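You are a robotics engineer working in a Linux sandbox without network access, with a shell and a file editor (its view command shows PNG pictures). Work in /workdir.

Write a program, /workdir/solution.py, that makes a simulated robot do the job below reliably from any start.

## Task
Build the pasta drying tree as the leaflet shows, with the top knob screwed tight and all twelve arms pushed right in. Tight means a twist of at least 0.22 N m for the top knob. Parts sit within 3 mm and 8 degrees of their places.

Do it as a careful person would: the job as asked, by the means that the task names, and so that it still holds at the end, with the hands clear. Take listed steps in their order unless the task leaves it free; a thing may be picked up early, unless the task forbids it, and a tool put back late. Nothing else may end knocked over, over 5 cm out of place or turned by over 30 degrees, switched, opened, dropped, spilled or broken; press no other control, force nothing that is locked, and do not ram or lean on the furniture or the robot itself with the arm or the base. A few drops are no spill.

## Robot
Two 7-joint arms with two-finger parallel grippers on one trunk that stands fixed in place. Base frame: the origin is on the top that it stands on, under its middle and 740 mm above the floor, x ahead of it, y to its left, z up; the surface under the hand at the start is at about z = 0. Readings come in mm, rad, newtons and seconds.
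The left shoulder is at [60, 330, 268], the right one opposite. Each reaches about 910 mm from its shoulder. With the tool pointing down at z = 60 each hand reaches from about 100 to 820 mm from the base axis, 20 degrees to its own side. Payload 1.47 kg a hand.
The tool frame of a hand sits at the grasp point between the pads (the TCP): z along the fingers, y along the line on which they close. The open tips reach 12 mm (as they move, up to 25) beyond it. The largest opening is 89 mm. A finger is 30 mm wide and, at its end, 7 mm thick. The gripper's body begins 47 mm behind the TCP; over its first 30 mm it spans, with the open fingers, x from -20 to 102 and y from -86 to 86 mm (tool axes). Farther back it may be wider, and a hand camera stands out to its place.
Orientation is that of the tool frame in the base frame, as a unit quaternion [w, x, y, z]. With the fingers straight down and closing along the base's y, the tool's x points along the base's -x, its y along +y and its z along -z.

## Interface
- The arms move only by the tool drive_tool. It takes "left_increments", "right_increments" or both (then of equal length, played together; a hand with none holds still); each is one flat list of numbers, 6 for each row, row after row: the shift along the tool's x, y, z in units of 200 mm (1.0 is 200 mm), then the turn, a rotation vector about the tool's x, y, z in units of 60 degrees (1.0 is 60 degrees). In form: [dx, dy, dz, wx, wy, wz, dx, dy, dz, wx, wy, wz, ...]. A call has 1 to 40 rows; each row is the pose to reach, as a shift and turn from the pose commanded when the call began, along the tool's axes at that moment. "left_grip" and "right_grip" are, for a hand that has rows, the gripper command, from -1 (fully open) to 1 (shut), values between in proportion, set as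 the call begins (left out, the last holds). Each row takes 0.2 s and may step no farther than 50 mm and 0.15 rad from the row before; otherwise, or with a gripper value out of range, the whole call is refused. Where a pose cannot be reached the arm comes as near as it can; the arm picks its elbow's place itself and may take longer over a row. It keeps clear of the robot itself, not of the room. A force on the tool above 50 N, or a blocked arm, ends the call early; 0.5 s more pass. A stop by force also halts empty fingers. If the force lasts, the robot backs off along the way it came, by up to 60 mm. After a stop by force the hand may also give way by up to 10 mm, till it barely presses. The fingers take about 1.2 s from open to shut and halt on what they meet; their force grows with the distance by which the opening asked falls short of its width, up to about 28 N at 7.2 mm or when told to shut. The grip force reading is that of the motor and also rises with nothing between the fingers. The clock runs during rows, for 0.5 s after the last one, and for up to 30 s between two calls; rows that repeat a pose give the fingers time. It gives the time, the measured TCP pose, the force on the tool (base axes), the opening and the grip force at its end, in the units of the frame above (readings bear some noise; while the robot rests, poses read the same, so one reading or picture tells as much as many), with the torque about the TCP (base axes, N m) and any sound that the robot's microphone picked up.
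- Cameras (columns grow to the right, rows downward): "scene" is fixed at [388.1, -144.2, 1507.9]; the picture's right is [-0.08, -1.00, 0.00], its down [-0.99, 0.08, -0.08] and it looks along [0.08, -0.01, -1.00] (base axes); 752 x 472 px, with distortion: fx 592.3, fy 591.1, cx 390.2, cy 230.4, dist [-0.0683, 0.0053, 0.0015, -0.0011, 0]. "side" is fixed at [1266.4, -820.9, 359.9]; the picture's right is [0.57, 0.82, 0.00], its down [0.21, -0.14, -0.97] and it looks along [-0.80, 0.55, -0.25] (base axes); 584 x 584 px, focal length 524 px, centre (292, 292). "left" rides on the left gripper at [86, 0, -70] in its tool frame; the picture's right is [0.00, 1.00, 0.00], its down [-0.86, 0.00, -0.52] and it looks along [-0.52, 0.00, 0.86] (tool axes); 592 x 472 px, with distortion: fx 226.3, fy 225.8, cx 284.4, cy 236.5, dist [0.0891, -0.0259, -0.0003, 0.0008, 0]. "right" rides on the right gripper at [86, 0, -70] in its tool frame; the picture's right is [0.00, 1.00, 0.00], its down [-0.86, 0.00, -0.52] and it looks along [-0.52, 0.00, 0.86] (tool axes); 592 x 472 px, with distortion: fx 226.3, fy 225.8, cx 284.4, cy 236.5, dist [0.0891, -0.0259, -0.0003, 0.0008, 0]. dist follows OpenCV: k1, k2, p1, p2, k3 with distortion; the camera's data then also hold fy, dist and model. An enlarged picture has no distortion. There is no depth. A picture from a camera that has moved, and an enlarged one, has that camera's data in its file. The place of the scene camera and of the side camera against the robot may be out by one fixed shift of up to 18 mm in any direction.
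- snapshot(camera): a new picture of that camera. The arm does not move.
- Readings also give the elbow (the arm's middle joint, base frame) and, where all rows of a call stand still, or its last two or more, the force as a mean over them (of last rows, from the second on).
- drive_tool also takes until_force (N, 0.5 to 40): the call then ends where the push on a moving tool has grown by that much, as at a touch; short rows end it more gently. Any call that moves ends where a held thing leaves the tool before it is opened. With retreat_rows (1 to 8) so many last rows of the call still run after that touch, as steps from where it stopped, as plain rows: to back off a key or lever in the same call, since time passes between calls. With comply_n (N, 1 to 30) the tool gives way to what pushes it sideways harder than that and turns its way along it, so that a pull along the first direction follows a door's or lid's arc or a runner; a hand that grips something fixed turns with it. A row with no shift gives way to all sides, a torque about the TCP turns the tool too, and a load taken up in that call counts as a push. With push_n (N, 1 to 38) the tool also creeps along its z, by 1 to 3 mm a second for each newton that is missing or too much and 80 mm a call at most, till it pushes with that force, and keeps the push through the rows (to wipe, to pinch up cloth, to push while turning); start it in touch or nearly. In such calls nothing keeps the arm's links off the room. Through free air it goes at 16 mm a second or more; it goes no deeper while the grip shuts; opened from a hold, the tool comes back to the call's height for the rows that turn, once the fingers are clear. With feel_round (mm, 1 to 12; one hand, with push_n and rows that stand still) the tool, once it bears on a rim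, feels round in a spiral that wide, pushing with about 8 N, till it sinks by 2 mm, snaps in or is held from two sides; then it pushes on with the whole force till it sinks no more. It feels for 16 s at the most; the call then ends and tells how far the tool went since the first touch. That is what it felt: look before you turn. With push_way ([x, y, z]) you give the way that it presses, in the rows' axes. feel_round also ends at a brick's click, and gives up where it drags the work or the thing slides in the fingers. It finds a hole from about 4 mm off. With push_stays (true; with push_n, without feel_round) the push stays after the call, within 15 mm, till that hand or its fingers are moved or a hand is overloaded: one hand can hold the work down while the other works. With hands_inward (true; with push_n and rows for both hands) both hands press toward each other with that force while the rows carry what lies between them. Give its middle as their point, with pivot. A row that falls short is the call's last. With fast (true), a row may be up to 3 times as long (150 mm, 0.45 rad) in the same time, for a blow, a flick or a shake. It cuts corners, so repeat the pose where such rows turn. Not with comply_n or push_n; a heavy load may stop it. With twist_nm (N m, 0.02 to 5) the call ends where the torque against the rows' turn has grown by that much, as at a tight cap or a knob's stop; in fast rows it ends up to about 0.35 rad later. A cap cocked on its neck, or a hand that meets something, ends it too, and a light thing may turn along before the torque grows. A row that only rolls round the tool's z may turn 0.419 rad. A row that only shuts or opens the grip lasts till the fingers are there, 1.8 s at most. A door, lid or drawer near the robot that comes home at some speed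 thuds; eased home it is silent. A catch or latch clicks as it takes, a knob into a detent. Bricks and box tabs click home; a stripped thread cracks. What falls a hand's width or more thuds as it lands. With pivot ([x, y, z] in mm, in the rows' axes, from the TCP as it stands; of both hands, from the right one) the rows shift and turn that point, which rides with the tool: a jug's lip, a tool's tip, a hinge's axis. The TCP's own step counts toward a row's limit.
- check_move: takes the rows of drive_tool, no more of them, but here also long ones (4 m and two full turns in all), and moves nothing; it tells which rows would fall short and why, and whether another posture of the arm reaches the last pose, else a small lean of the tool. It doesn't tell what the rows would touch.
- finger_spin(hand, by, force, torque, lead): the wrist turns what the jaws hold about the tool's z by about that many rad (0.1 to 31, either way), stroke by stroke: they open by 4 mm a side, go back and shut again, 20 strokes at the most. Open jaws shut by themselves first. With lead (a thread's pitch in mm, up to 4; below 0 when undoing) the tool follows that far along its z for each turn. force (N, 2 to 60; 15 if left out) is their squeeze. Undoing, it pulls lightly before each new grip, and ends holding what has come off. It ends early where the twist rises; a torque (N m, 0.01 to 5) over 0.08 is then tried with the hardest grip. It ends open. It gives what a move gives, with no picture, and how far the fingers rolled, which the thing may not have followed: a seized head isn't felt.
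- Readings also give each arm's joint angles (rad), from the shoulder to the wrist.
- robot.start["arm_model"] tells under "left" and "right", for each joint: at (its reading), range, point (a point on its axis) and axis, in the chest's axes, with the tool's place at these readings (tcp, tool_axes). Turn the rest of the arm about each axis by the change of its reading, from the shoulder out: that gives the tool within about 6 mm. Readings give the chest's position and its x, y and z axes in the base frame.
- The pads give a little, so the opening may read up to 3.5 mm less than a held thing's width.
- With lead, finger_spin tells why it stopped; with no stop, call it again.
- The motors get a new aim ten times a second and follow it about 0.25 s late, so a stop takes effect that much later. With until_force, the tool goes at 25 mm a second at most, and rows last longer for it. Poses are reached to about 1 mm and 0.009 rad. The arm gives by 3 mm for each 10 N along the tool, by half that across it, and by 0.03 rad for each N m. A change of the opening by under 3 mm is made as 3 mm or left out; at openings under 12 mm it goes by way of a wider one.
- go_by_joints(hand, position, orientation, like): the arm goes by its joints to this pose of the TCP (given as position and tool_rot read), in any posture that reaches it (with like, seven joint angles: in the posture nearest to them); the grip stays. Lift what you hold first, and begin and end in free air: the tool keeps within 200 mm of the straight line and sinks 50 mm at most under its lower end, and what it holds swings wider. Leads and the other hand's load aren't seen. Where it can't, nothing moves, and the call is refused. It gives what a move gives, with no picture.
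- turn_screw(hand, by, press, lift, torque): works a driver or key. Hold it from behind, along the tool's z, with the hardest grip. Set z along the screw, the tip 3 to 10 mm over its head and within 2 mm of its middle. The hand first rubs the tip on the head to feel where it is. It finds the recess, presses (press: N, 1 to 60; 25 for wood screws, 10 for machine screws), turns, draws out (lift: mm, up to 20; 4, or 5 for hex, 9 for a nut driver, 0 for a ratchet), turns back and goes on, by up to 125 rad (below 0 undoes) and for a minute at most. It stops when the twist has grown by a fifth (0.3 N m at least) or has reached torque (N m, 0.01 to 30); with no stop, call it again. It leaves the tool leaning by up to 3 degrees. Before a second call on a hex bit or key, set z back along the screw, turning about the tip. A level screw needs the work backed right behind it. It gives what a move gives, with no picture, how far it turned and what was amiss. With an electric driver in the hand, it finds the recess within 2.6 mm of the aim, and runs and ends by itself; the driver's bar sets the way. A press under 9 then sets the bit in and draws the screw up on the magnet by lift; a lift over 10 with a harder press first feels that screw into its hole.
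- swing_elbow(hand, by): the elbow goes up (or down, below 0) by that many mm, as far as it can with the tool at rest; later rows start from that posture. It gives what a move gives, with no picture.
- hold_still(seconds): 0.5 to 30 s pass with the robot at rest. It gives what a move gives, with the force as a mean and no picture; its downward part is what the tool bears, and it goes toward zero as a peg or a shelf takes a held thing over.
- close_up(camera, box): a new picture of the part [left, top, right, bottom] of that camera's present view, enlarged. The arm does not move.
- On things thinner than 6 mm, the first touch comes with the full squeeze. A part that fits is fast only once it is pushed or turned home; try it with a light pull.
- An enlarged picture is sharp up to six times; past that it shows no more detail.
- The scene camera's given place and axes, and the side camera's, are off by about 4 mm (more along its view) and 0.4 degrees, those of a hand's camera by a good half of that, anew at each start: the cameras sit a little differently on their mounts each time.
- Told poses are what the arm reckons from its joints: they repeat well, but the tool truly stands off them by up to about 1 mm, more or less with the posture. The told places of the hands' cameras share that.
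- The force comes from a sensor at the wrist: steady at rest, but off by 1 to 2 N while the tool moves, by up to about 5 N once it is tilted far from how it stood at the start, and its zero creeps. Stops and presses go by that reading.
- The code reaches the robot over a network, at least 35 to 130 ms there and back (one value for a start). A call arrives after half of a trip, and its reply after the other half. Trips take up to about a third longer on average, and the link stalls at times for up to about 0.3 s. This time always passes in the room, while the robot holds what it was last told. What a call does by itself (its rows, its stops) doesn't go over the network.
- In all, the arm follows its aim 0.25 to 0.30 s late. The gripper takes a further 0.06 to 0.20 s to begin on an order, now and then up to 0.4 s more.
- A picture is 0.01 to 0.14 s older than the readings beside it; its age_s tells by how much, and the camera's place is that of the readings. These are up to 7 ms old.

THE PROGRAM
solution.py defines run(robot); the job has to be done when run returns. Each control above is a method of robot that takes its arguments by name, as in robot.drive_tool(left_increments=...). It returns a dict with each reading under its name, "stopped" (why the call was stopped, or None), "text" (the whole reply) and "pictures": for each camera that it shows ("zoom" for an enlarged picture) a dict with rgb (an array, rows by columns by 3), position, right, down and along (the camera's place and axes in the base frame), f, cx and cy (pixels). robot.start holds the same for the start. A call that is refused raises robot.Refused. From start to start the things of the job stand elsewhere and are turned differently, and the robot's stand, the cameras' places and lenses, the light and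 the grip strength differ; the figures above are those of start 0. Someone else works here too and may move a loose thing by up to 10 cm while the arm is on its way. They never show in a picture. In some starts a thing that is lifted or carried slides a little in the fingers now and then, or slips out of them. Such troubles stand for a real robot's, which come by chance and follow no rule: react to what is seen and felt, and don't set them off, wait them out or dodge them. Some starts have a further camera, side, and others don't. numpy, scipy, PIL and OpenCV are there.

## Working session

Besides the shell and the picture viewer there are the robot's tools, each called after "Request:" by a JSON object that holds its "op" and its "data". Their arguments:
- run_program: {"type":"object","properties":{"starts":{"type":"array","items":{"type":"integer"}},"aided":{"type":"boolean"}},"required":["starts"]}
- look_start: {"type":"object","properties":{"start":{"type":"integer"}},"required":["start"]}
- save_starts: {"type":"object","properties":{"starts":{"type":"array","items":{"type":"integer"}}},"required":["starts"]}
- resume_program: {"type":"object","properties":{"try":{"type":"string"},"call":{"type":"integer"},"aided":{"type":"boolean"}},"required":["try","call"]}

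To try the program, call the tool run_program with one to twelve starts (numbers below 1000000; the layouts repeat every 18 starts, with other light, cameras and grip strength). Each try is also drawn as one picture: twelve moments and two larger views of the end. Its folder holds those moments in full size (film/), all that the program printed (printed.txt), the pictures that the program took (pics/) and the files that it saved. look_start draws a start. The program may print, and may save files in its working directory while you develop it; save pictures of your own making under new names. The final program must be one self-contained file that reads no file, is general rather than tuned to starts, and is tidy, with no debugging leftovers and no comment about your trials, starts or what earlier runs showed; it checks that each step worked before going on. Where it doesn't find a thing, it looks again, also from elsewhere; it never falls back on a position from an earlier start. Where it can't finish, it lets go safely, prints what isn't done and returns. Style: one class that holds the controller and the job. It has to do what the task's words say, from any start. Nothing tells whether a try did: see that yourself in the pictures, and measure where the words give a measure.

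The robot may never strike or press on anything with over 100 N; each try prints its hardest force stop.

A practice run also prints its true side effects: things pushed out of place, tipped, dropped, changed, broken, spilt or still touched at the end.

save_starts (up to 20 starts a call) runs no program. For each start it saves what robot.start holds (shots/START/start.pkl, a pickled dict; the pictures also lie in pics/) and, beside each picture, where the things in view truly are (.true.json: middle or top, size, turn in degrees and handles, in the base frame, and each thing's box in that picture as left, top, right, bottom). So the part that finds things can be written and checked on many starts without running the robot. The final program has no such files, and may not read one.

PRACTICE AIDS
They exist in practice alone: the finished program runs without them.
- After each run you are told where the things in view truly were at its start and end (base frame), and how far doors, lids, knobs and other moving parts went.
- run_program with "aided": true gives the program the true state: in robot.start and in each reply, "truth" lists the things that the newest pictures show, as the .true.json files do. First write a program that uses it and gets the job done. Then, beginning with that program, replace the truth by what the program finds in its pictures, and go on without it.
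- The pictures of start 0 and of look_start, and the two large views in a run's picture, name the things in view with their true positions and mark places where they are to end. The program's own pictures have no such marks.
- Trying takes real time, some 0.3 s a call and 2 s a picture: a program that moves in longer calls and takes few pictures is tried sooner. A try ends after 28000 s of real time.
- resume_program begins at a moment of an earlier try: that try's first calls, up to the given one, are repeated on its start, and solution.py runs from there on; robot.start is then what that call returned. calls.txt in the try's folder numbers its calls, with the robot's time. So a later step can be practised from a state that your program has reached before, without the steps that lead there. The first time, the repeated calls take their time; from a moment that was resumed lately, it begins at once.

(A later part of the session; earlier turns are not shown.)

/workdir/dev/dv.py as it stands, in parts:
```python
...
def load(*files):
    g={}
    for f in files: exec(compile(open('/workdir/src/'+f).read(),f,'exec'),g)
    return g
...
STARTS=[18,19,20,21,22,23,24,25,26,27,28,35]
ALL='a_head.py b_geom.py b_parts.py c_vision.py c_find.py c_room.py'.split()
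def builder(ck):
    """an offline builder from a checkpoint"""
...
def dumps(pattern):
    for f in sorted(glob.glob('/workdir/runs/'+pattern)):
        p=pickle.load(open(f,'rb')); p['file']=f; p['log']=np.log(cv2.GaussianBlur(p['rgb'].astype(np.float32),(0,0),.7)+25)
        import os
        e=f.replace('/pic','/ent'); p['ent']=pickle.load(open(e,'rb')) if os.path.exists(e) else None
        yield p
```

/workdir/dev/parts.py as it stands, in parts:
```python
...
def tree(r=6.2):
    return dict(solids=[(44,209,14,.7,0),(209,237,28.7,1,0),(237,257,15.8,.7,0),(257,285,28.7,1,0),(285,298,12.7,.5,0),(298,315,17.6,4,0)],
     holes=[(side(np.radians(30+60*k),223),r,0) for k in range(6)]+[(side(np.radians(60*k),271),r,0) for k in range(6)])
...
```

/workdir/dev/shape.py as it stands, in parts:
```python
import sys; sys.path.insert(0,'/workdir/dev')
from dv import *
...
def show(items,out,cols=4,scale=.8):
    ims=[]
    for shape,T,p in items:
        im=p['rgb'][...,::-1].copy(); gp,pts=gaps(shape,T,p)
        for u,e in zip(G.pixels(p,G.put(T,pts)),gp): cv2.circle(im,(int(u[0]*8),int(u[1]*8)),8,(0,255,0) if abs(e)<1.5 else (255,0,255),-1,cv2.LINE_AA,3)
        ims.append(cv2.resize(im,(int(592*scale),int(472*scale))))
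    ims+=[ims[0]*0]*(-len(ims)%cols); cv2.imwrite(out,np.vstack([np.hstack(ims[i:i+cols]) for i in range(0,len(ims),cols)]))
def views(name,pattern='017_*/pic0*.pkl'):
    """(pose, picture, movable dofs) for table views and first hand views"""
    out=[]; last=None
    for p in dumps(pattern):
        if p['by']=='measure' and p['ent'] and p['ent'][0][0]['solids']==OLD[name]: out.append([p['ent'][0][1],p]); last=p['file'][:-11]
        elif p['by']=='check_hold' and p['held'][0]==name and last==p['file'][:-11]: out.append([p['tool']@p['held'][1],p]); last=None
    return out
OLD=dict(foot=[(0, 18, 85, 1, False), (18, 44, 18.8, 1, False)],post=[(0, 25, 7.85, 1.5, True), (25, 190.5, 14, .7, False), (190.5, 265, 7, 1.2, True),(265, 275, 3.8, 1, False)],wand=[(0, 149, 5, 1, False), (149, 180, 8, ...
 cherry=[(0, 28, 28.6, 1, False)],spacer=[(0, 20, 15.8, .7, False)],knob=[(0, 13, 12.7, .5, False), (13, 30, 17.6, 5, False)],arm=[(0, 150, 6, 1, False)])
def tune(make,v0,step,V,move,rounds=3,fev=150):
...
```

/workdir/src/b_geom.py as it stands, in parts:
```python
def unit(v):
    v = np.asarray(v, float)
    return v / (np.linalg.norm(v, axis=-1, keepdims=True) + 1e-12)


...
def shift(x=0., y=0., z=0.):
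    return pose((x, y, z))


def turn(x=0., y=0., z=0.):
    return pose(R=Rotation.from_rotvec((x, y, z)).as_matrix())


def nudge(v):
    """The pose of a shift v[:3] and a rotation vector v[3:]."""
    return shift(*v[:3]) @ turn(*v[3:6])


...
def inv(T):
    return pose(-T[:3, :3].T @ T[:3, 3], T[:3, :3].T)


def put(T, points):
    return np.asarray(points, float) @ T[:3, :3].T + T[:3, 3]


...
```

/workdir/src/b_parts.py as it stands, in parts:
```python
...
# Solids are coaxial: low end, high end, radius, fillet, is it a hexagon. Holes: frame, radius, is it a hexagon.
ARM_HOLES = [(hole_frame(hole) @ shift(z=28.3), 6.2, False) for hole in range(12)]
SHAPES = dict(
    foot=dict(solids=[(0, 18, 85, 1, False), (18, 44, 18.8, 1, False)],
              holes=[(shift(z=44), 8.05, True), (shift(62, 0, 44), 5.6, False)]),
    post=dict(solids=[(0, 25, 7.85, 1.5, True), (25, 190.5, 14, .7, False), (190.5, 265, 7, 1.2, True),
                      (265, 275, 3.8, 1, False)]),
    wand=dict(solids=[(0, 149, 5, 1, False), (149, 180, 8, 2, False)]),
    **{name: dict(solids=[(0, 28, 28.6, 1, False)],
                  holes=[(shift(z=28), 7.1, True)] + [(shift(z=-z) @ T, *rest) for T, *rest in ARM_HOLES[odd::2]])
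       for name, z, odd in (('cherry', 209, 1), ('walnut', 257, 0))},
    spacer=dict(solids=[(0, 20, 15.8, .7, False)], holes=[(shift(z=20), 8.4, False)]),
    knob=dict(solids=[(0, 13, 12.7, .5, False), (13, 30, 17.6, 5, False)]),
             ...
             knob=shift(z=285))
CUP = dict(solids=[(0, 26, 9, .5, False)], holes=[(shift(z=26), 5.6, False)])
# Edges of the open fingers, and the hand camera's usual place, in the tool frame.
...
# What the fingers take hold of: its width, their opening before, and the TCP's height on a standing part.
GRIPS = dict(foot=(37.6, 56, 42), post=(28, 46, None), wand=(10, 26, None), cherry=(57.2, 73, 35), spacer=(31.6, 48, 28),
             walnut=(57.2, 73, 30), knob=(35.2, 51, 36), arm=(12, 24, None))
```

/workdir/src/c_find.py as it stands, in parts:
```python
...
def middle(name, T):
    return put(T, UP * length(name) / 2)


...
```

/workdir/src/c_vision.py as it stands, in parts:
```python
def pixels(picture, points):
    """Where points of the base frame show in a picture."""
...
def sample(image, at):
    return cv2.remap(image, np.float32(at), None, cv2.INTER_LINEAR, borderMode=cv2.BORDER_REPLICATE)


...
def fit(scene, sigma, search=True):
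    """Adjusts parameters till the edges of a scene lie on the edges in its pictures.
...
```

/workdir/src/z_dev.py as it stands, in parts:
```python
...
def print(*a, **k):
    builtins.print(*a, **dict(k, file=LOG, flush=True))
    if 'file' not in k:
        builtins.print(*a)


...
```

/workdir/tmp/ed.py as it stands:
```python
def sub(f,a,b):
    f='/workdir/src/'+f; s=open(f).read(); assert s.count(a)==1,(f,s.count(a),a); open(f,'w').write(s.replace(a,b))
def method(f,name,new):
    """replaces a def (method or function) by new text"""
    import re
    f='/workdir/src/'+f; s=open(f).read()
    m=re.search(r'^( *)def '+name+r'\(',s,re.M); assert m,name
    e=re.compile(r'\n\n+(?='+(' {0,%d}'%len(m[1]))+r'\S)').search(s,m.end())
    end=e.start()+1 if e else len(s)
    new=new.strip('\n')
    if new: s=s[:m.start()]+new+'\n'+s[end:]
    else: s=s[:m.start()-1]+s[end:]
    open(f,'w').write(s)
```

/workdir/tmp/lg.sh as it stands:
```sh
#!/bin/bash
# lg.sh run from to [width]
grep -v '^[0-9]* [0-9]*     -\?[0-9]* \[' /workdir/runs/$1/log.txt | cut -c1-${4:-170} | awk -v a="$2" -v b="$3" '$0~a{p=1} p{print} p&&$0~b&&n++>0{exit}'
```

View /workdir/tmp/m.png

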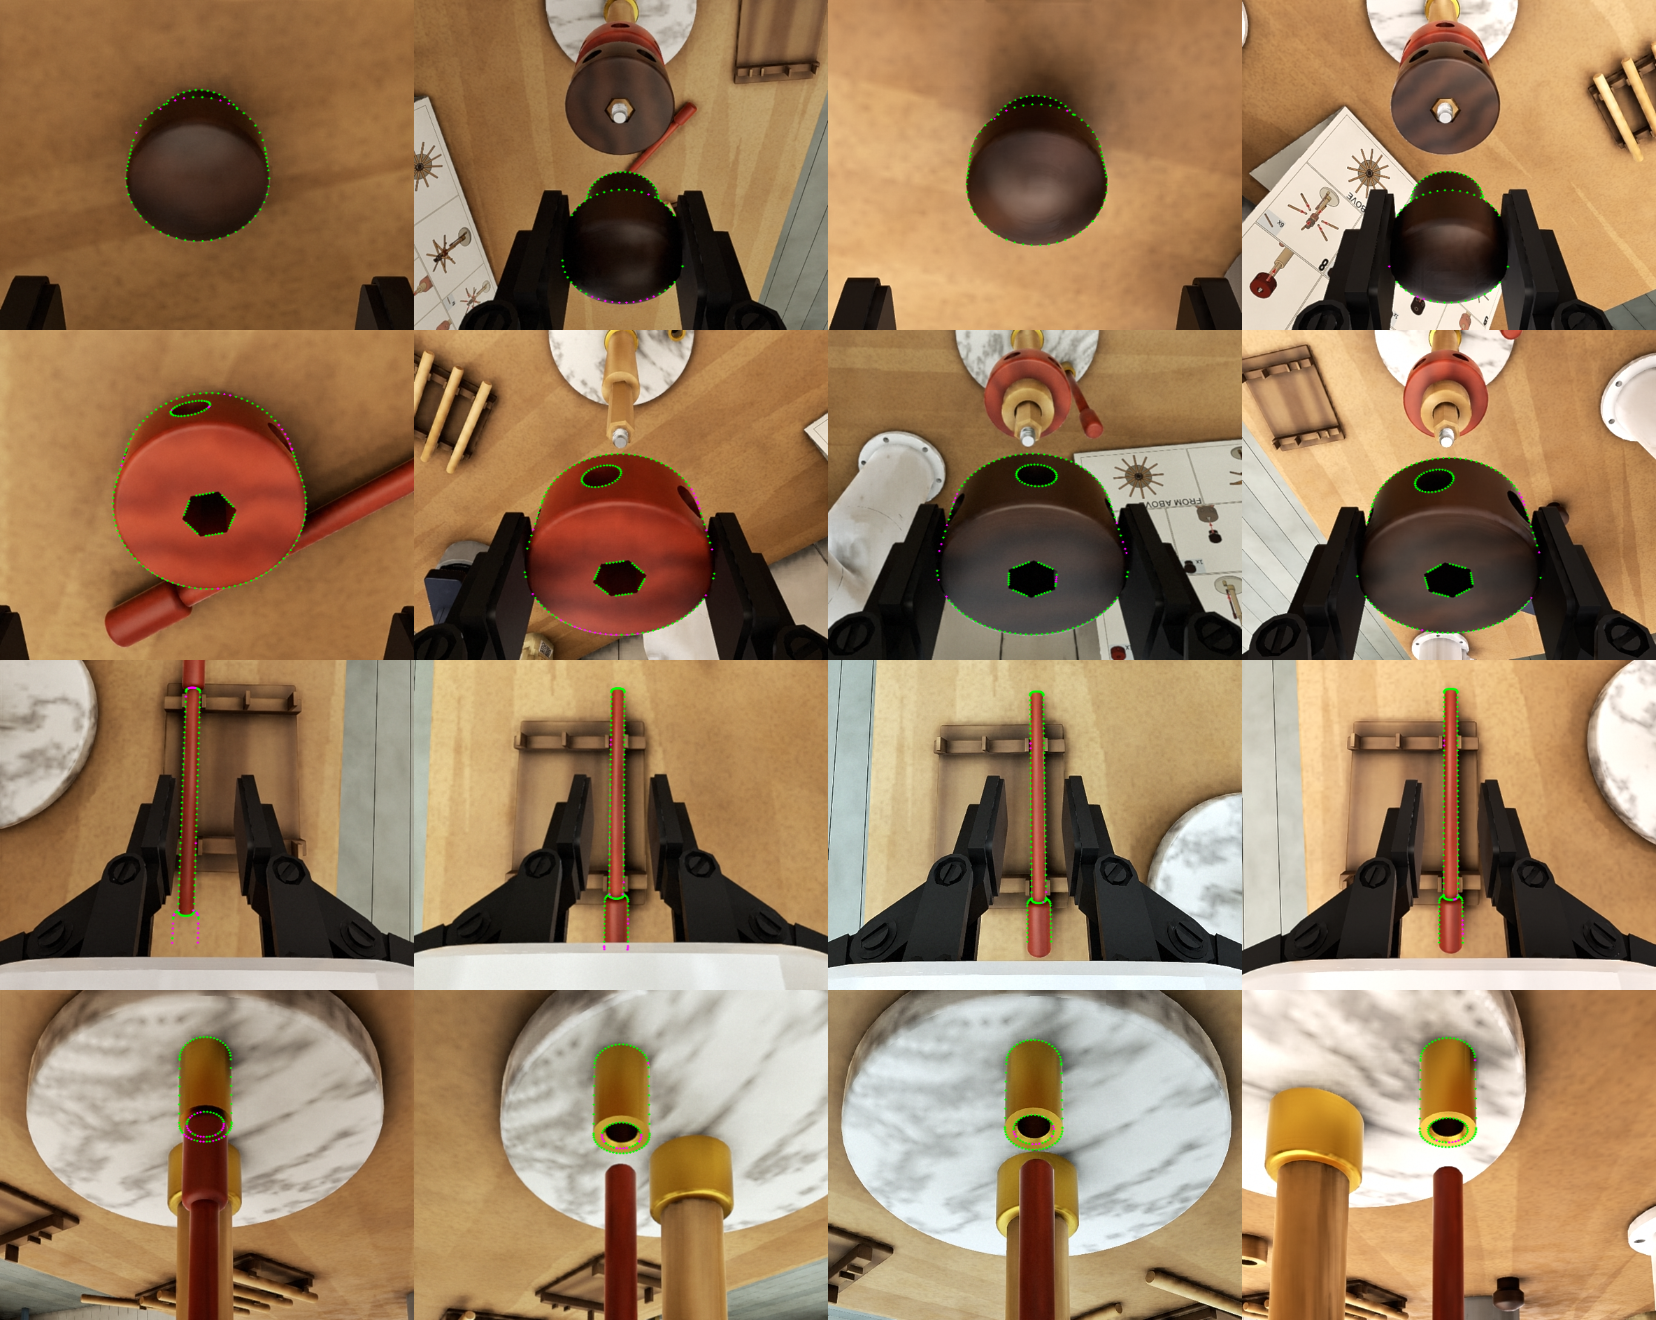

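```bash
cd /workdir; cat > tmp/e1.py <<'EOF'
import sys; sys.path.insert(0,'/workdir/tmp')
from ed import *
sub('b_parts.py',"shift(z=28.3), 6.2, False)","shift(z=28.9), 5.95, False)")
sub('b_parts.py',"""[(0, 18, 85, 1, False), (18, 44, 18.8, 1, False)],
              holes=[(shift(z=44), 8.05, True), (shift(62, 0, 44), 5.6, False)]""","""[(0, 18, 84.9, 1.4, False), (18, 44, 18.95, 1.6, False)],
              holes=[(shift(z=44), 8.1, True), (shift(62, 0, 44), 5.3, False)]""")
sub('b_parts.py',"(0, 25, 7.85, 1.5, True), (25, 190.5, 14, .7, False)","(0, 25, 7.8, 2, True), (25, 190.4, 14.05, 1.2, False)")
sub('b_parts.py',"[(0, 149, 5, 1, False), (149, 180, 8, 2, False)]","[(0, 148.5, 5, 1.2, False), (148.5, 180, 7.9, 2.7, False)]")
sub('b_parts.py',"(0, 28, 28.6, 1, False)","(0, 28, 29, 2, False)")
sub('b_parts.py',"(shift(z=28), 7.1, True)","(shift(z=28.1), 7.16, True)")
sub('b_parts.py',"[(0, 20, 15.8, .7, False)], holes=[(shift(z=20), 8.4, False)]","[(0, 20, 16, 1, False)], holes=[(shift(z=20), 8.5, False)]")
sub('b_parts.py',"[(0, 13, 12.7, .5, False), (13, 30, 17.6, 5, False)]","[(0, 16, 12.9, .4, False), (16, 30.3, 17.75, 1.1, False)]")
sub('b_parts.py',"[(0, 26, 9, .5, False)], holes=[(shift(z=26), 5.6, False)]","[(0, 26.2, 9.3, .1, False)]")
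sub('b_parts.py',"cherry=(57.2, 73, 35), spacer=(31.6, 48, 28)","cherry=(58, 74, 35), spacer=(32, 48, 28)")
sub('b_parts.py',"walnut=(57.2, 73, 30), knob=(35.2, 51, 36)","walnut=(58, 74, 30), knob=(35.5, 51, 36)")
EOF
python3 tmp/e1.py; cat > tmp/t3.py <<'EOF'
import sys; sys.path.insert(0,'/workdir/dev')
from shape import *
last=None
for p in dumps('017_*/pic0*.pkl'):
    if p['by']=='measure': last=p['file'][:-11]
    if p['by']=='check_hold' and last==p['file'][:-11]:
        last=None; name,hold=p['held']; t=[t for t in p['truth'] if name in t['name']]
        d=G.put(G.inv(p['tool']),t[0]['centre'])-G.middle(name,hold) if t else np.zeros(3)
        mv=lambda x:G.nudge(np.r_[x[:5],0])@hold@G.turn(z=x[5]); out=[]
        for sg,se in (([.5,.3,.5,.004,.003,.06],False),([3,.4,3,.005,.06,.1],True)):
            x,sh=G.fit(lambda x:[(G.SHAPES[name],p['tool']@mv(x),p)],sg,se); out+=[(mv(x)-hold)[:3,3].round(1),np.degrees(x[4:]).round(1),sh.round(2)]
        print(p['file'][-14:-12],f'{name:7}',d.round(1),*out)
EOF
python3 tmp/t3.py | sort -k2,2 -s
```

```text
36 cherry  [ 0.6 -0.1  0.1] [ 0.1  0.1 -0.2] [-0.   0.4] [0.92] [ 0.1  0.1 -0.2] [-0.2  0.4] [0.96]
37 cherry  [-0.3  0.4  0.8] [-0.1  0.  -0.3] [ 0.  -0.3] [0.96] [-0.   0.  -0.4] [ 0.1 -0.3] [0.96]
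39 cherry  [ 0.7 -0.2 -0.5] [ 0.1  0.1 -0.3] [-0.1  5.5] [0.94] [ 0.   0.1 -0.2] [-0.3  5.6] [0.93]
40 cherry  [-0.  -0.5  0.3] [-0.   0.1 -0.3] [-0.1 -2.5] [0.94] [-0.1  0.1 -0.3] [-0.3 -2.5] [0.95]
43 cherry  [ 1.   0.8 -0.5] [ 0.5  0.1 -0.4] [0.  3.7] [0.96] [ 0.6  0.1 -0.4] [0.1 3.7] [0.95]
44 cherry  [-0.4  0.1 -0.3] [-0.3  0.1 -0.2] [0.  0.5] [0.9] [-0.3  0.1 -0.2] [0.1 0.5] [0.9]
46 cherry  [-0.8  0.2 -0.1] [-0.5  0.  -0.3] [0.  0.6] [0.95] [-0.5  0.  -0.3] [0.1 0.6] [0.95]
36 knob    [0. 0. 0.] [-0.2  0.2 -0.6] [ 0. -0.] [0.97] [ 0.1  0.2 -0.9] [0.1 0. ] [0.95]
40 knob    [0. 0. 0.] [-0.   0.1 -0. ] [-0. -0.] [0.35] [-1.2 -0.1 -8.2] [ 1.4 -0. ] [0.38]
43 knob    [0. 0. 0.] [-0.2  0.1 -0. ] [0. 0.] [0.79] [-0.8  0.1  0.9] [0.3 0. ] [0.92]
46 knob    [0. 0. 0.] [ 0.   0.1 -0.3] [ 0. -0.] [0.92] [ 0.3  0.1 -0.5] [0.3 0. ] [0.94]
36 post    [1.  0.  4.1] [ 0.1  0.2 -0.1] [0.  0.3] [0.29] [ 4.1  0.6 -1.2] [ 1.6 -6.6] [0.75]
37 post    [-1.   0.1 -0.5] [-0.1 -0.5 -0.2] [ 0.  -0.2] [0.84] [-0.1 -0.5 -0.9] [ 0.2 -0.5] [0.82]
39 post    [1.3 0.2 1.3] [ 1.   0.3 -0.1] [ 0.1 -0.6] [0.8] [1.  0.3 0.3] [-0.2 -0.7] [0.82]
40 post    [0.7 0.6 1.5] [ 0.1 -0.3 -0. ] [ 0.  -1.8] [0.86] [ 0.2 -0.4 -0.1] [ 0.1 -2. ] [0.89]
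41 post    [-0.   0.1  0.3] [ 0.4  0.5 -0.1] [ 0.  -1.2] [0.88] [ 0.3  0.5 -0.5] [-0.2 -1.4] [0.87]
42 post    [ 0.4 -0.   0.5] [0.6 0.2 0.1] [ 0. -1.] [0.78] [0.5 0.2 0.8] [-0.3 -0.9] [0.79]
43 post    [-0.3 -0.4 -0.2] [ 0.1 -0.1  0. ] [-0. -1.] [0.72] [ 0.8 -0.1 -1.2] [ 1.3 -0.7] [0.71]
44 post    [-0.1  0.2 -0.2] [0.3 0.2 0. ] [ 0.  -0.9] [0.91] [0.5 0.2 0.3] [ 0.5 -0.7] [0.9]
46 post    [-0.6  0.1 -1. ] [ 1.5 -0.  -0.5] [ 0.2 -0.7] [0.64] [ 2.1 -0.  -1.9] [ 1.5 -0.8] [0.9]
36 spacer  [ 0.3 -0.4  0.3] [ 0.1 -0.  -0.8] [-0.2 -0. ] [0.93] [ 0.1 -0.  -0.8] [-0.5  0. ] [0.93]
36 spacer  [-0.1  0.5 -0.2] [ 0.3  0.2 -0.2] [-0. -0.] [0.99] [ 0.6  0.2 -0.4] [0. 0.] [0.99]
37 spacer  [0.7 0.2 1.2] [ 0.   0.2 -0.3] [ 0.1 -0. ] [0.95] [ 0.1  0.2 -0.3] [0.2 0. ] [0.96]
37 spacer  [ 0.3  0.2 -0.1] [ 0.2  0.1 -0.5] [-0. -0.] [0.95] [ 1.   0.1 -1.1] [0.3 0. ] [0.99]
40 spacer  [ 0.7 -0.  -0. ] [ 0.1  0.1 -0.1] [-0. -0.] [0.97] [ 0.   0.1 -0.1] [-0.3  0. ] [0.99]
43 spacer  [ 0.8 -0.8  0. ] [ 0.2  0.1 -0.3] [-0. -0.] [0.99] [ 0.5  0.1 -0.6] [-0.1  0. ] [1.]
46 spacer  [0.4 0.1 0.4] [-0.   0.1 -0.2] [ 0. -0.] [0.99] [ 0.1  0.1 -0.3] [0.2 0. ] [0.99]
36 walnut  [-0.2  0.2 -0.2] [ 0.1  0.2 -0.2] [-0.   0.5] [0.93] [ 0.1  0.2 -0.2] [-0.1  0.5] [0.93]
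37 walnut  [ 0.8 -0.2  0.2] [ 0.6  0.1 -1. ] [-0.1 -0.4] [0.95] [ 0.6  0.1 -1. ] [-0.2 -0.4] [0.93]
40 walnut  [ 0.7  0.2 -0.1] [ 0.4  0.2 -0.3] [-0.1 -0.9] [0.94] [ 0.3  0.2 -0.3] [-0.3 -0.9] [0.94]
43 walnut  [ 0.1 -0.2  0.4] [ 0.2  0.1 -0.2] [0.  1.8] [0.8] [ 0.2  0.1 -0.3] [0.1 6.7] [0.92]
46 walnut  [0.8 0.4 0.2] [ 0.4  0.  -0.2] [ 0.  -0.6] [0.97] [ 0.4  0.  -0.3] [ 0.  -0.6] [0.97]
36 wand    [17.1 -0.2 13.9] [-0.   0.6 -0. ] [-0. -0.] [0.42] [-10.4   1.1   4.9] [-5.1  0. ] [0.9]
37 wand    [-0.4 -0.4 -0.6] [ 0.  -0.1  0.1] [-0.  0.] [0.9] [-0.6 -0.2  3.6] [-1.4  0. ] [0.98]
39 wand    [ 1.2 -0.1 -0. ] [0.2 0.  0.1] [0. 0.] [0.98] [-0.5  0.   3.9] [-1.5  0. ] [1.]
40 wand    [ 0.3 -0.2  0.1] [ 0.2 -0.3  0.1] [0. 0.] [0.9] [-0.3 -0.4  3. ] [-1.2  0. ] [0.98]
42 wand    [ 0.8 -0.3 -0.7] [0.3 0.  0.2] [0. 0.] [0.84] [-0.4  0.   3.8] [-1.6  0. ] [0.94]
43 wand    [ 0.5 -0.1 -0.4] [0.2 0.1 0.1] [0. 0.] [0.96] [-0.5  0.2  4.1] [-1.4  0. ] [0.98]
44 wand    [ 0.4  0.2 -0.2] [ 0.  -0.   0.1] [-0.  0.] [0.94] [-0.6 -0.   3.9] [-1.4  0. ] [0.98]
46 wand    [-0.5 -0.3 -0.4] [-0.  -0.1  0.2] [-0.  0.] [0.94] [-0.9  0.1  4.7] [-1.7  0. ] [1.]
```

```bash
cd /workdir; cat > tmp/t4.py <<'EOF'
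import sys; sys.path.insert(0,'/workdir/dev')
from shape import *
p=next(dumps('017_start40/pic0280.pkl')); name,hold=p['held']
for dx in (-8,-4,0):
  for dz in (-8,-4,0):
    mv=lambda x:G.nudge(np.r_[x[:5],0])@G.shift(dx,0,dz)@hold
    x,sh=G.fit(lambda x:[(G.SHAPES[name],p['tool']@mv(x),p)],[3,.4,3,.005,.06]); print(dx,dz,(mv(x)-hold)[:3,3].round(1),np.degrees(x[4:]).round(1),sh.round(2))
V=[x for x in views('wand') if x[1]['by']=='check_hold'][1:]
for T,p in V:
    eye=p['eye'][:3,3]; out=[]
    side=G.unit(np.cross(T[:3,2],eye-T[:3,3]))
    for z in (3,6,10,20,30,40,50):
        u=np.arange(-7,7,.02); P=G.put(T,G.UP*z)+u[:,None]*side+np.linspace(-1,1,5)[:,None,None]*T[:3,2]
        pr=G.sample(np.float32(p['rgb']),G.pixels(p,P)).mean(0); s=np.linalg.norm(ndimage.gaussian_filter1d(pr,10,axis=0,order=1),axis=1)
        a=u[np.argmax(s*(u<-4))]; b=u[np.argmax(s*(u>4))]; out.append((b-a)/2)
    print(np.round(out,2))
EOF
python3 tmp/t4.py
```

```text
-8 -8 [-1.1 -0.3 -8.7] [-0.9] [0.35]
-8 -4 [-1.2 -0.3 -8.6] [-0.8] [0.39]
-8 0 [-6.6 -0.6 -1.2] [0.] [0.51]
-4 -8 [  0.1  -0.4 -10.3] [-1.4] [0.42]
-4 -4 [-1.  -0.7 -8.2] [2.] [0.43]
-4 0 [-6.4 -0.6 -1.7] [-0.9] [0.58]
0 -8 [  0.7  -0.5 -10.5] [1.3] [0.5]
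0 -4 [  0.4  -0.5 -10.2] [0.9] [0.49]
0 0 [-0.5 -0.3 -8.8] [2.] [0.42]
[4.85 4.85 4.85 4.92 4.7  4.84 4.94]
[4.88 4.89 4.9  4.89 4.92 5.05 4.94]
[4.92 4.9  4.88 4.9  5.58 4.95 4.95]
[4.84 4.87 4.88 4.87 4.9  4.91 4.94]
[4.89 4.88 4.9  4.88 4.86 4.85 4.84]
[4.9  4.92 4.91 4.9  5.03 5.   4.95]
[4.88 4.85 4.76 4.82 4.9  4.89 4.86]
```

```bash
cd /workdir; sed -i 's/(0, 148.5, 5, 1.2, False)/(0, 148.5, 4.9, 1.1, False)/' src/b_parts.py; cat > tmp/t4.py <<'EOF'
import sys; sys.path.insert(0,'/workdir/dev')
from shape import *
items=[]
for f in ('017_start40/pic0280.pkl',[f for f in sorted(glob.glob('/workdir/runs/017_start36/pic0*.pkl')) if pickle.load(open(f,'rb'))['by']=='check_hold'][0][14:]):
  p=next(dumps(f)); name,hold=p['held']; R=[]; rg=np.random.default_rng(0)
  for i in range(150):
    x0=rg.normal(0,1,6)*[6,0,6,0,.2 if name=='knob' else .04,0]
    mv=lambda x:G.nudge(np.r_[x[:5],0]+x0)@hold@G.turn(z=x[5])
    x,sh=G.fit(lambda x:[(G.SHAPES[name],p['tool']@mv(x),p)],[3,.4,3,.005,.06,.1]); R.append((sh[0],x+x0,mv(x)))
  R.sort(key=lambda r:-r[0])
  for r in R[:5]: print(name,round(r[0],2),r[1][:3],np.degrees(r[1][3:]),G.middle(name,r[2])-G.middle(name,hold))
  items+=[(G.SHAPES[name],p['tool']@T,p) for T in (hold,R[0][2])]
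show(items,'/workdir/tmp/m.png',4,.8)
EOF
python3 tmp/t4.py
```

```text
knob 0.59 [-5.59 -0.58 -2.02] [ 0.12 -0.74  0.  ] [-5.85 -0.62 -2.02]
knob 0.57 [-8.05 -0.61 -1.81] [0.17 4.46 0.  ] [-6.46 -0.68 -1.91]
knob 0.57 [-8.22 -0.64 -2.44] [0.19 6.16 0.  ] [-6.03 -0.7  -2.61]
knob 0.56 [-0.55  0.   -4.78] [ -0.   -24.69  -0.  ] [-9.14  0.   -6.45]
knob 0.56 [-7.32 -0.71 -3.01] [0.18 4.9  0.  ] [-5.57 -0.77 -3.13]
post 0.83 [1.43 0.27 4.51] [-0.24  1.96 -5.28] [1.27 0.25 5.16]
post 0.83 [0.99 0.26 5.37] [-0.25  2.33 -5.25] [0.8  0.24 6.15]
post 0.83 [0.88 0.24 5.07] [-0.25  2.43 -5.53] [0.67 0.22 5.87]
post 0.83 [1.11 0.28 4.74] [-0.24  2.22 -5.39] [0.92 0.26 5.47]
post 0.83 [1.01 0.24 4.82] [-0.24  2.31 -5.55] [0.81 0.22 5.59]
```

View /workdir/tmp/m.png

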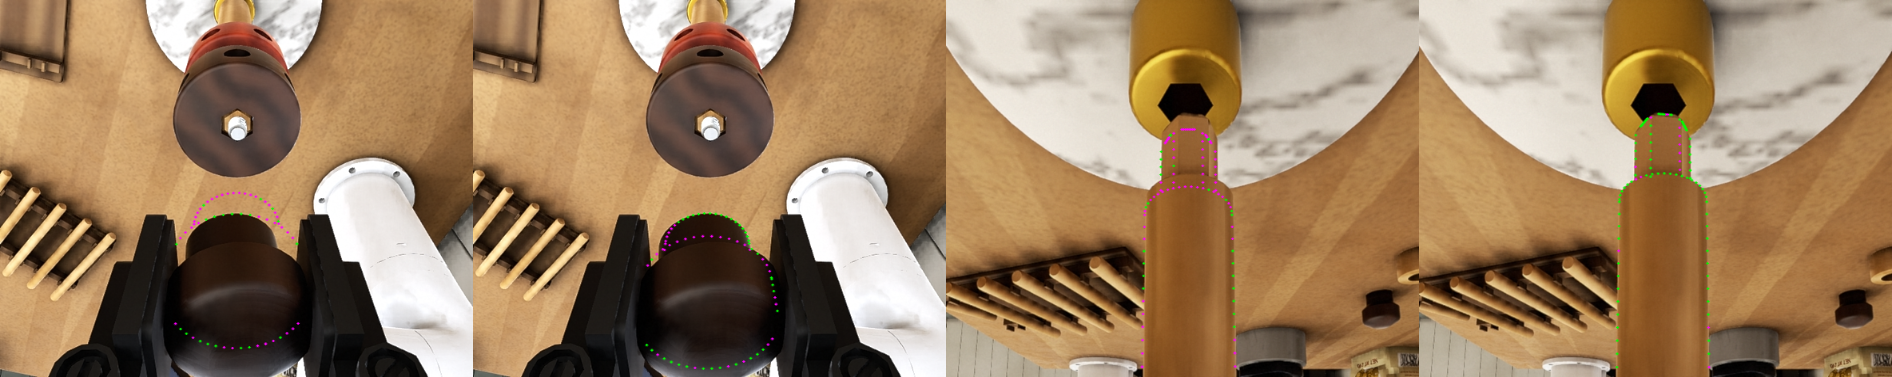

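```bash
cd /workdir; cat > tmp/t4.py <<'EOF'
import sys; sys.path.insert(0,'/workdir/dev')
from shape import *
p=next(dumps('017_start40/pic0280.pkl')); name,hold=p['held']; R=[]; rg=np.random.default_rng(0)
print(hold, p['f'],p['cx'],p['cy'],p['age_s'])
for i in range(200):
    x0=rg.normal(0,1,5)*[6,1,8,.03,.15]
    mv=lambda x:G.nudge(np.r_[x+x0,0])@hold
    x,sh=G.fit(lambda x:[(G.SHAPES[name],p['tool']@mv(x),p)],[3,1,3,.03,.06]); R.append((sh[0],x+x0,mv(x)))
R.sort(key=lambda r:-r[0])
for r in R[:5]: print(name,round(r[0],2),r[1][:3],np.degrees(r[1][3:]),G.middle(name,r[2])-G.middle(name,hold))
p['rgb']=np.uint8(255*(p['rgb']/255)**.5)
show([(G.SHAPES[name],p['tool']@T,p) for T in (hold,R[0][2])],'/workdir/tmp/m.png',2,1.2)
EOF
python3 tmp/t4.py; sed -n '268,281p' runs/017_start40/calls.txt | tr '\n' ';'
```

```text
[[ 0.   -1.    0.    0.43]
 [-1.   -0.    0.   -0.13]
 [-0.   -0.   -1.   35.6 ]
 [ 0.    0.    0.    1.  ]] 554.6 295.7 209.7 0.037
knob 0.96 [-0.89  1.44 -9.69] [4.66 1.79] [-0.25 -0.22 -9.79]
knob 0.95 [-1.16  1.44 -9.47] [4.66 2.09] [-0.41 -0.22 -9.58]
knob 0.93 [-1.2   1.46 -9.45] [4.73 2.16] [-0.43 -0.23 -9.56]
knob 0.93 [-1.09  1.51 -9.47] [4.82 1.9 ] [-0.42 -0.2  -9.58]
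knob 0.93 [-1.17  1.47 -9.45] [4.72 2.06] [-0.44 -0.22 -9.55]
268 408.4 s drive_tool;269 411.8 s drive_tool;270 413.7 s drive_tool;271 414.9 s drive_tool;272 416.2 s drive_tool;273 420.0 s go_by_joints;274 422.0 s go_by_joints;275 423.5 s go_by_joints;276 424.9 s go_by_joints;277 426.2 s go_by_joints;278 427.6 s go_by_joints;279 428.7 s drive_tool;280 428.8 s close_up;281 430.4 s drive_tool;
```

View /workdir/tmp/m.png

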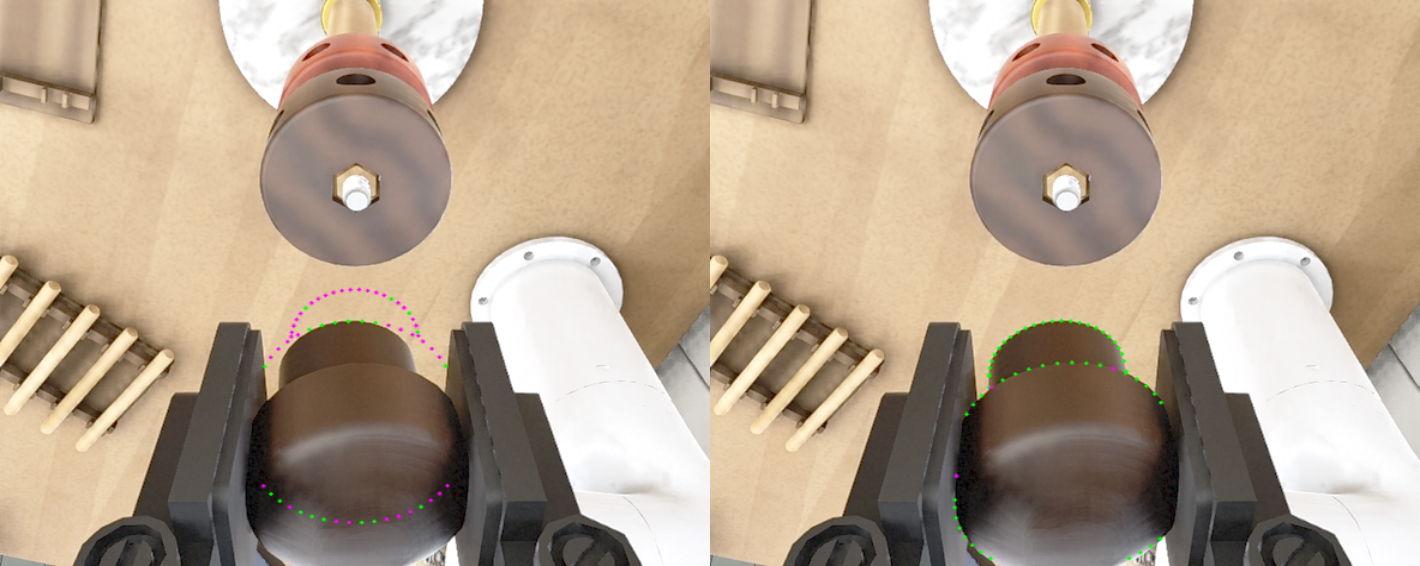

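```bash
cd /workdir; tmp/lg.sh 017_start36 'fit the knob' 'glance' 150 | grep -v 'stopped in row' | head -32; echo; tmp/lg.sh 017_start44 'fit the wand' 'fit the cherry' 150 | grep -v 'stopped in row' | tail -4;  echo; tmp/lg.sh 017_start37 'stand the foot' 'fit the post' 150 | grep -v 'stopped in row\|site' | head -14; cat > tmp/t5.py <<'EOF'
import sys; sys.path.insert(0,'/workdir/dev')
from dv import *
for s,name in ((37,'knob'),(39,'spacer'),(44,'spacer')):
    b,G=builder(sorted(glob.glob(f'/workdir/runs/017_start{s}/ck*'))[-1]); print(s,[(n,T[:2,3].round(),round(c,2)) for n,T,c in b.loose if n==name], b.tree[:2,3])
EOF
python3 tmp/t5.py
```

```text
203 290 == fit the knob cpu 35 real 343
203 290 fetch knob [('left', inf), ('right', 6.8)]
Could not fit the knob: the right hand found no way
204 292 == fit the knob cpu 44 real 354
204 292 fetch knob [('left', inf), ('right', 6.8)]
Could not fit the knob: the right hand found no way
204 292 == fit the knob cpu 53 real 363
204 292 fetch knob [('left', inf), ('right', 6.8)]
220 342 measure knob [  62.55 -171.43   15.  ] [-0.  0.] [0.7] False True
223 348 take right knob [-0.29 -0.2  -0.8 ] 35.9
243 377   hold right knob [-0.09  0.17 -0.15] [-0.06  0.01 -0.  ] [0.65] [ 3.68  0.17 -6.  ] [-0.05  0.02 -0.  ] [0.88]
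243 377   locate right [-0.72 -0.26  0.51] [ 0.1  -0.05 -0.  ] [0.87 0.88]
247 382 seat knob 5.19 6.69 [-0.2 -0.1  0.9]
276 419   hold right knob [-0.35 -0.18  0.21] [ 0.03 -0.03  0.  ] [0.62] [1.36 0.03 0.03] [-0.02 -4.83  0.  ] [0.88]
276 419   locate right [-0.15 -0.21  0.57] [ 0.23 -0.13 -0.  ] [0.87 0.88]
280 424 seat knob 5.58 7.08 [-0.2 -0.2  0.3]
307 460 seat knob 2.99 4.49 [0.4 0.7 0.2]
334 496   hold right knob [-0.02 -0.03 -0.47] [-0.   -0.02 -0.  ] [0.82] [ 0.4  -0.05 -0.94] [-0.   -0.49  0.  ] [0.83]
334 496   locate right [2.76 2.81 0.01] [ 0.03 -0.48 -0.01] [0.4  0.84]
Could not fit the knob: the tree does not look as it should
334 496 == fit the knob cpu 64 real 627
337 498   hold right knob [ 0.19  0.01 -0.32] [-0.01 -0.02 -0.  ] [0.78] [ 0.4   0.   -0.44] [-0.01 -0.66  0.  ] [0.74]
337 498   locate right [ 4.82  4.85 -0.03] [ 0.15 -0.45  0.  ] [0.47 0.78]
341 504 seat knob 11.09 12.59 [-0.1 -0.1  0.9]
381 551   hold right knob [ 0.08 -0.06 -0.03] [ 0.  0. -0.] [0.56] [11.71  0.06 -5.64] [-0.03  5.78 -0.  ] [0.43]
381 551   locate right [2.77 0.28 0.19] [-0.04  0.29  0.  ] [0.37 0.56]
Could not fit the knob: the tree does not look as it should
381 551 == fit the knob cpu 65 real 773
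384 553   hold right knob [-0.21 -0.02 -0.16] [-0.   -0.01  0.  ] [0.45] [11.97 -0.09 -4.82] [ 0.02  4.84 -0.  ] [0.48]
384 553   locate right [6.98 4.29 0.16] [-0.28  0.18  0.  ] [0.53 0.48]
388 558 seat knob 10.85 12.35 [ 0.1 -0.1 -1.1]
391 561 seat knob 8.06 9.56 [-0.5 -0.2 -1.6]

274 347 fetch spacer []
Could not fit the spacer: the spacer is out of reach
Not done: fit the spacer; fit the walnut; fit the knob; screw the knob tight; push in 12 arms
274 347 end cpu 45 real 411

56 84 == stand the foot cpu 30 real 129
56 84 fetch spacer [('left', 0.8), ('right', 0.7)]
63 104 measure spacer [316.57 -44.95  10.  ] [-0.3  0. ] [0.76] False True
66 112 take right spacer [-0.24  0.52  0.  ] 31.2
72 121   hold right spacer [ 0.27  0.17 -0.49] [ 0.01  0.01 -0.  ] [0.93] [ 0.54  0.19 -0.78] [ 0.03 -0.17 -0.  ] [0.88]
76 128 fetch foot [('left', 3.3), ('right', 4.5)]
81 135 measure foot [ 241.45 -209.45   22.  ] [147.49   0.  ] [0.28] False False
Could not stand the foot: the foot is not where it was
81 135 == stand the foot cpu 33 real 166
81 135 glance [ 230. -210.    0.] left 0.39
88 142   found [('foot', 0.96), ('post', 0.85), ('post', 0.64), ('wand', 0.87), ('arm', 0.98), ('arm', 1.0), ('arm', 0.95), ('arm', 0.91), ('arm', 0.9
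88 142 fetch foot [('left', 1.4), ('right', 2.2)]
93 155 measure foot [ 243.09 -121.88   22.  ] [153.59   0.  ] [0.9] False True
96 162 take left foot [ 0.4  -0.22 -0.4 ] 40.3
37 [('knob', array([119.,  27.]), np.float64(0.99))] [300.58 -99.36]
39 [('spacer', array([123., -28.]), np.float64(0.83))] [ 366.09 -271.4 ]
44 [('spacer', array([ 48., -64.]), np.float64(1.0))] [ 392.15 -229.32]
```

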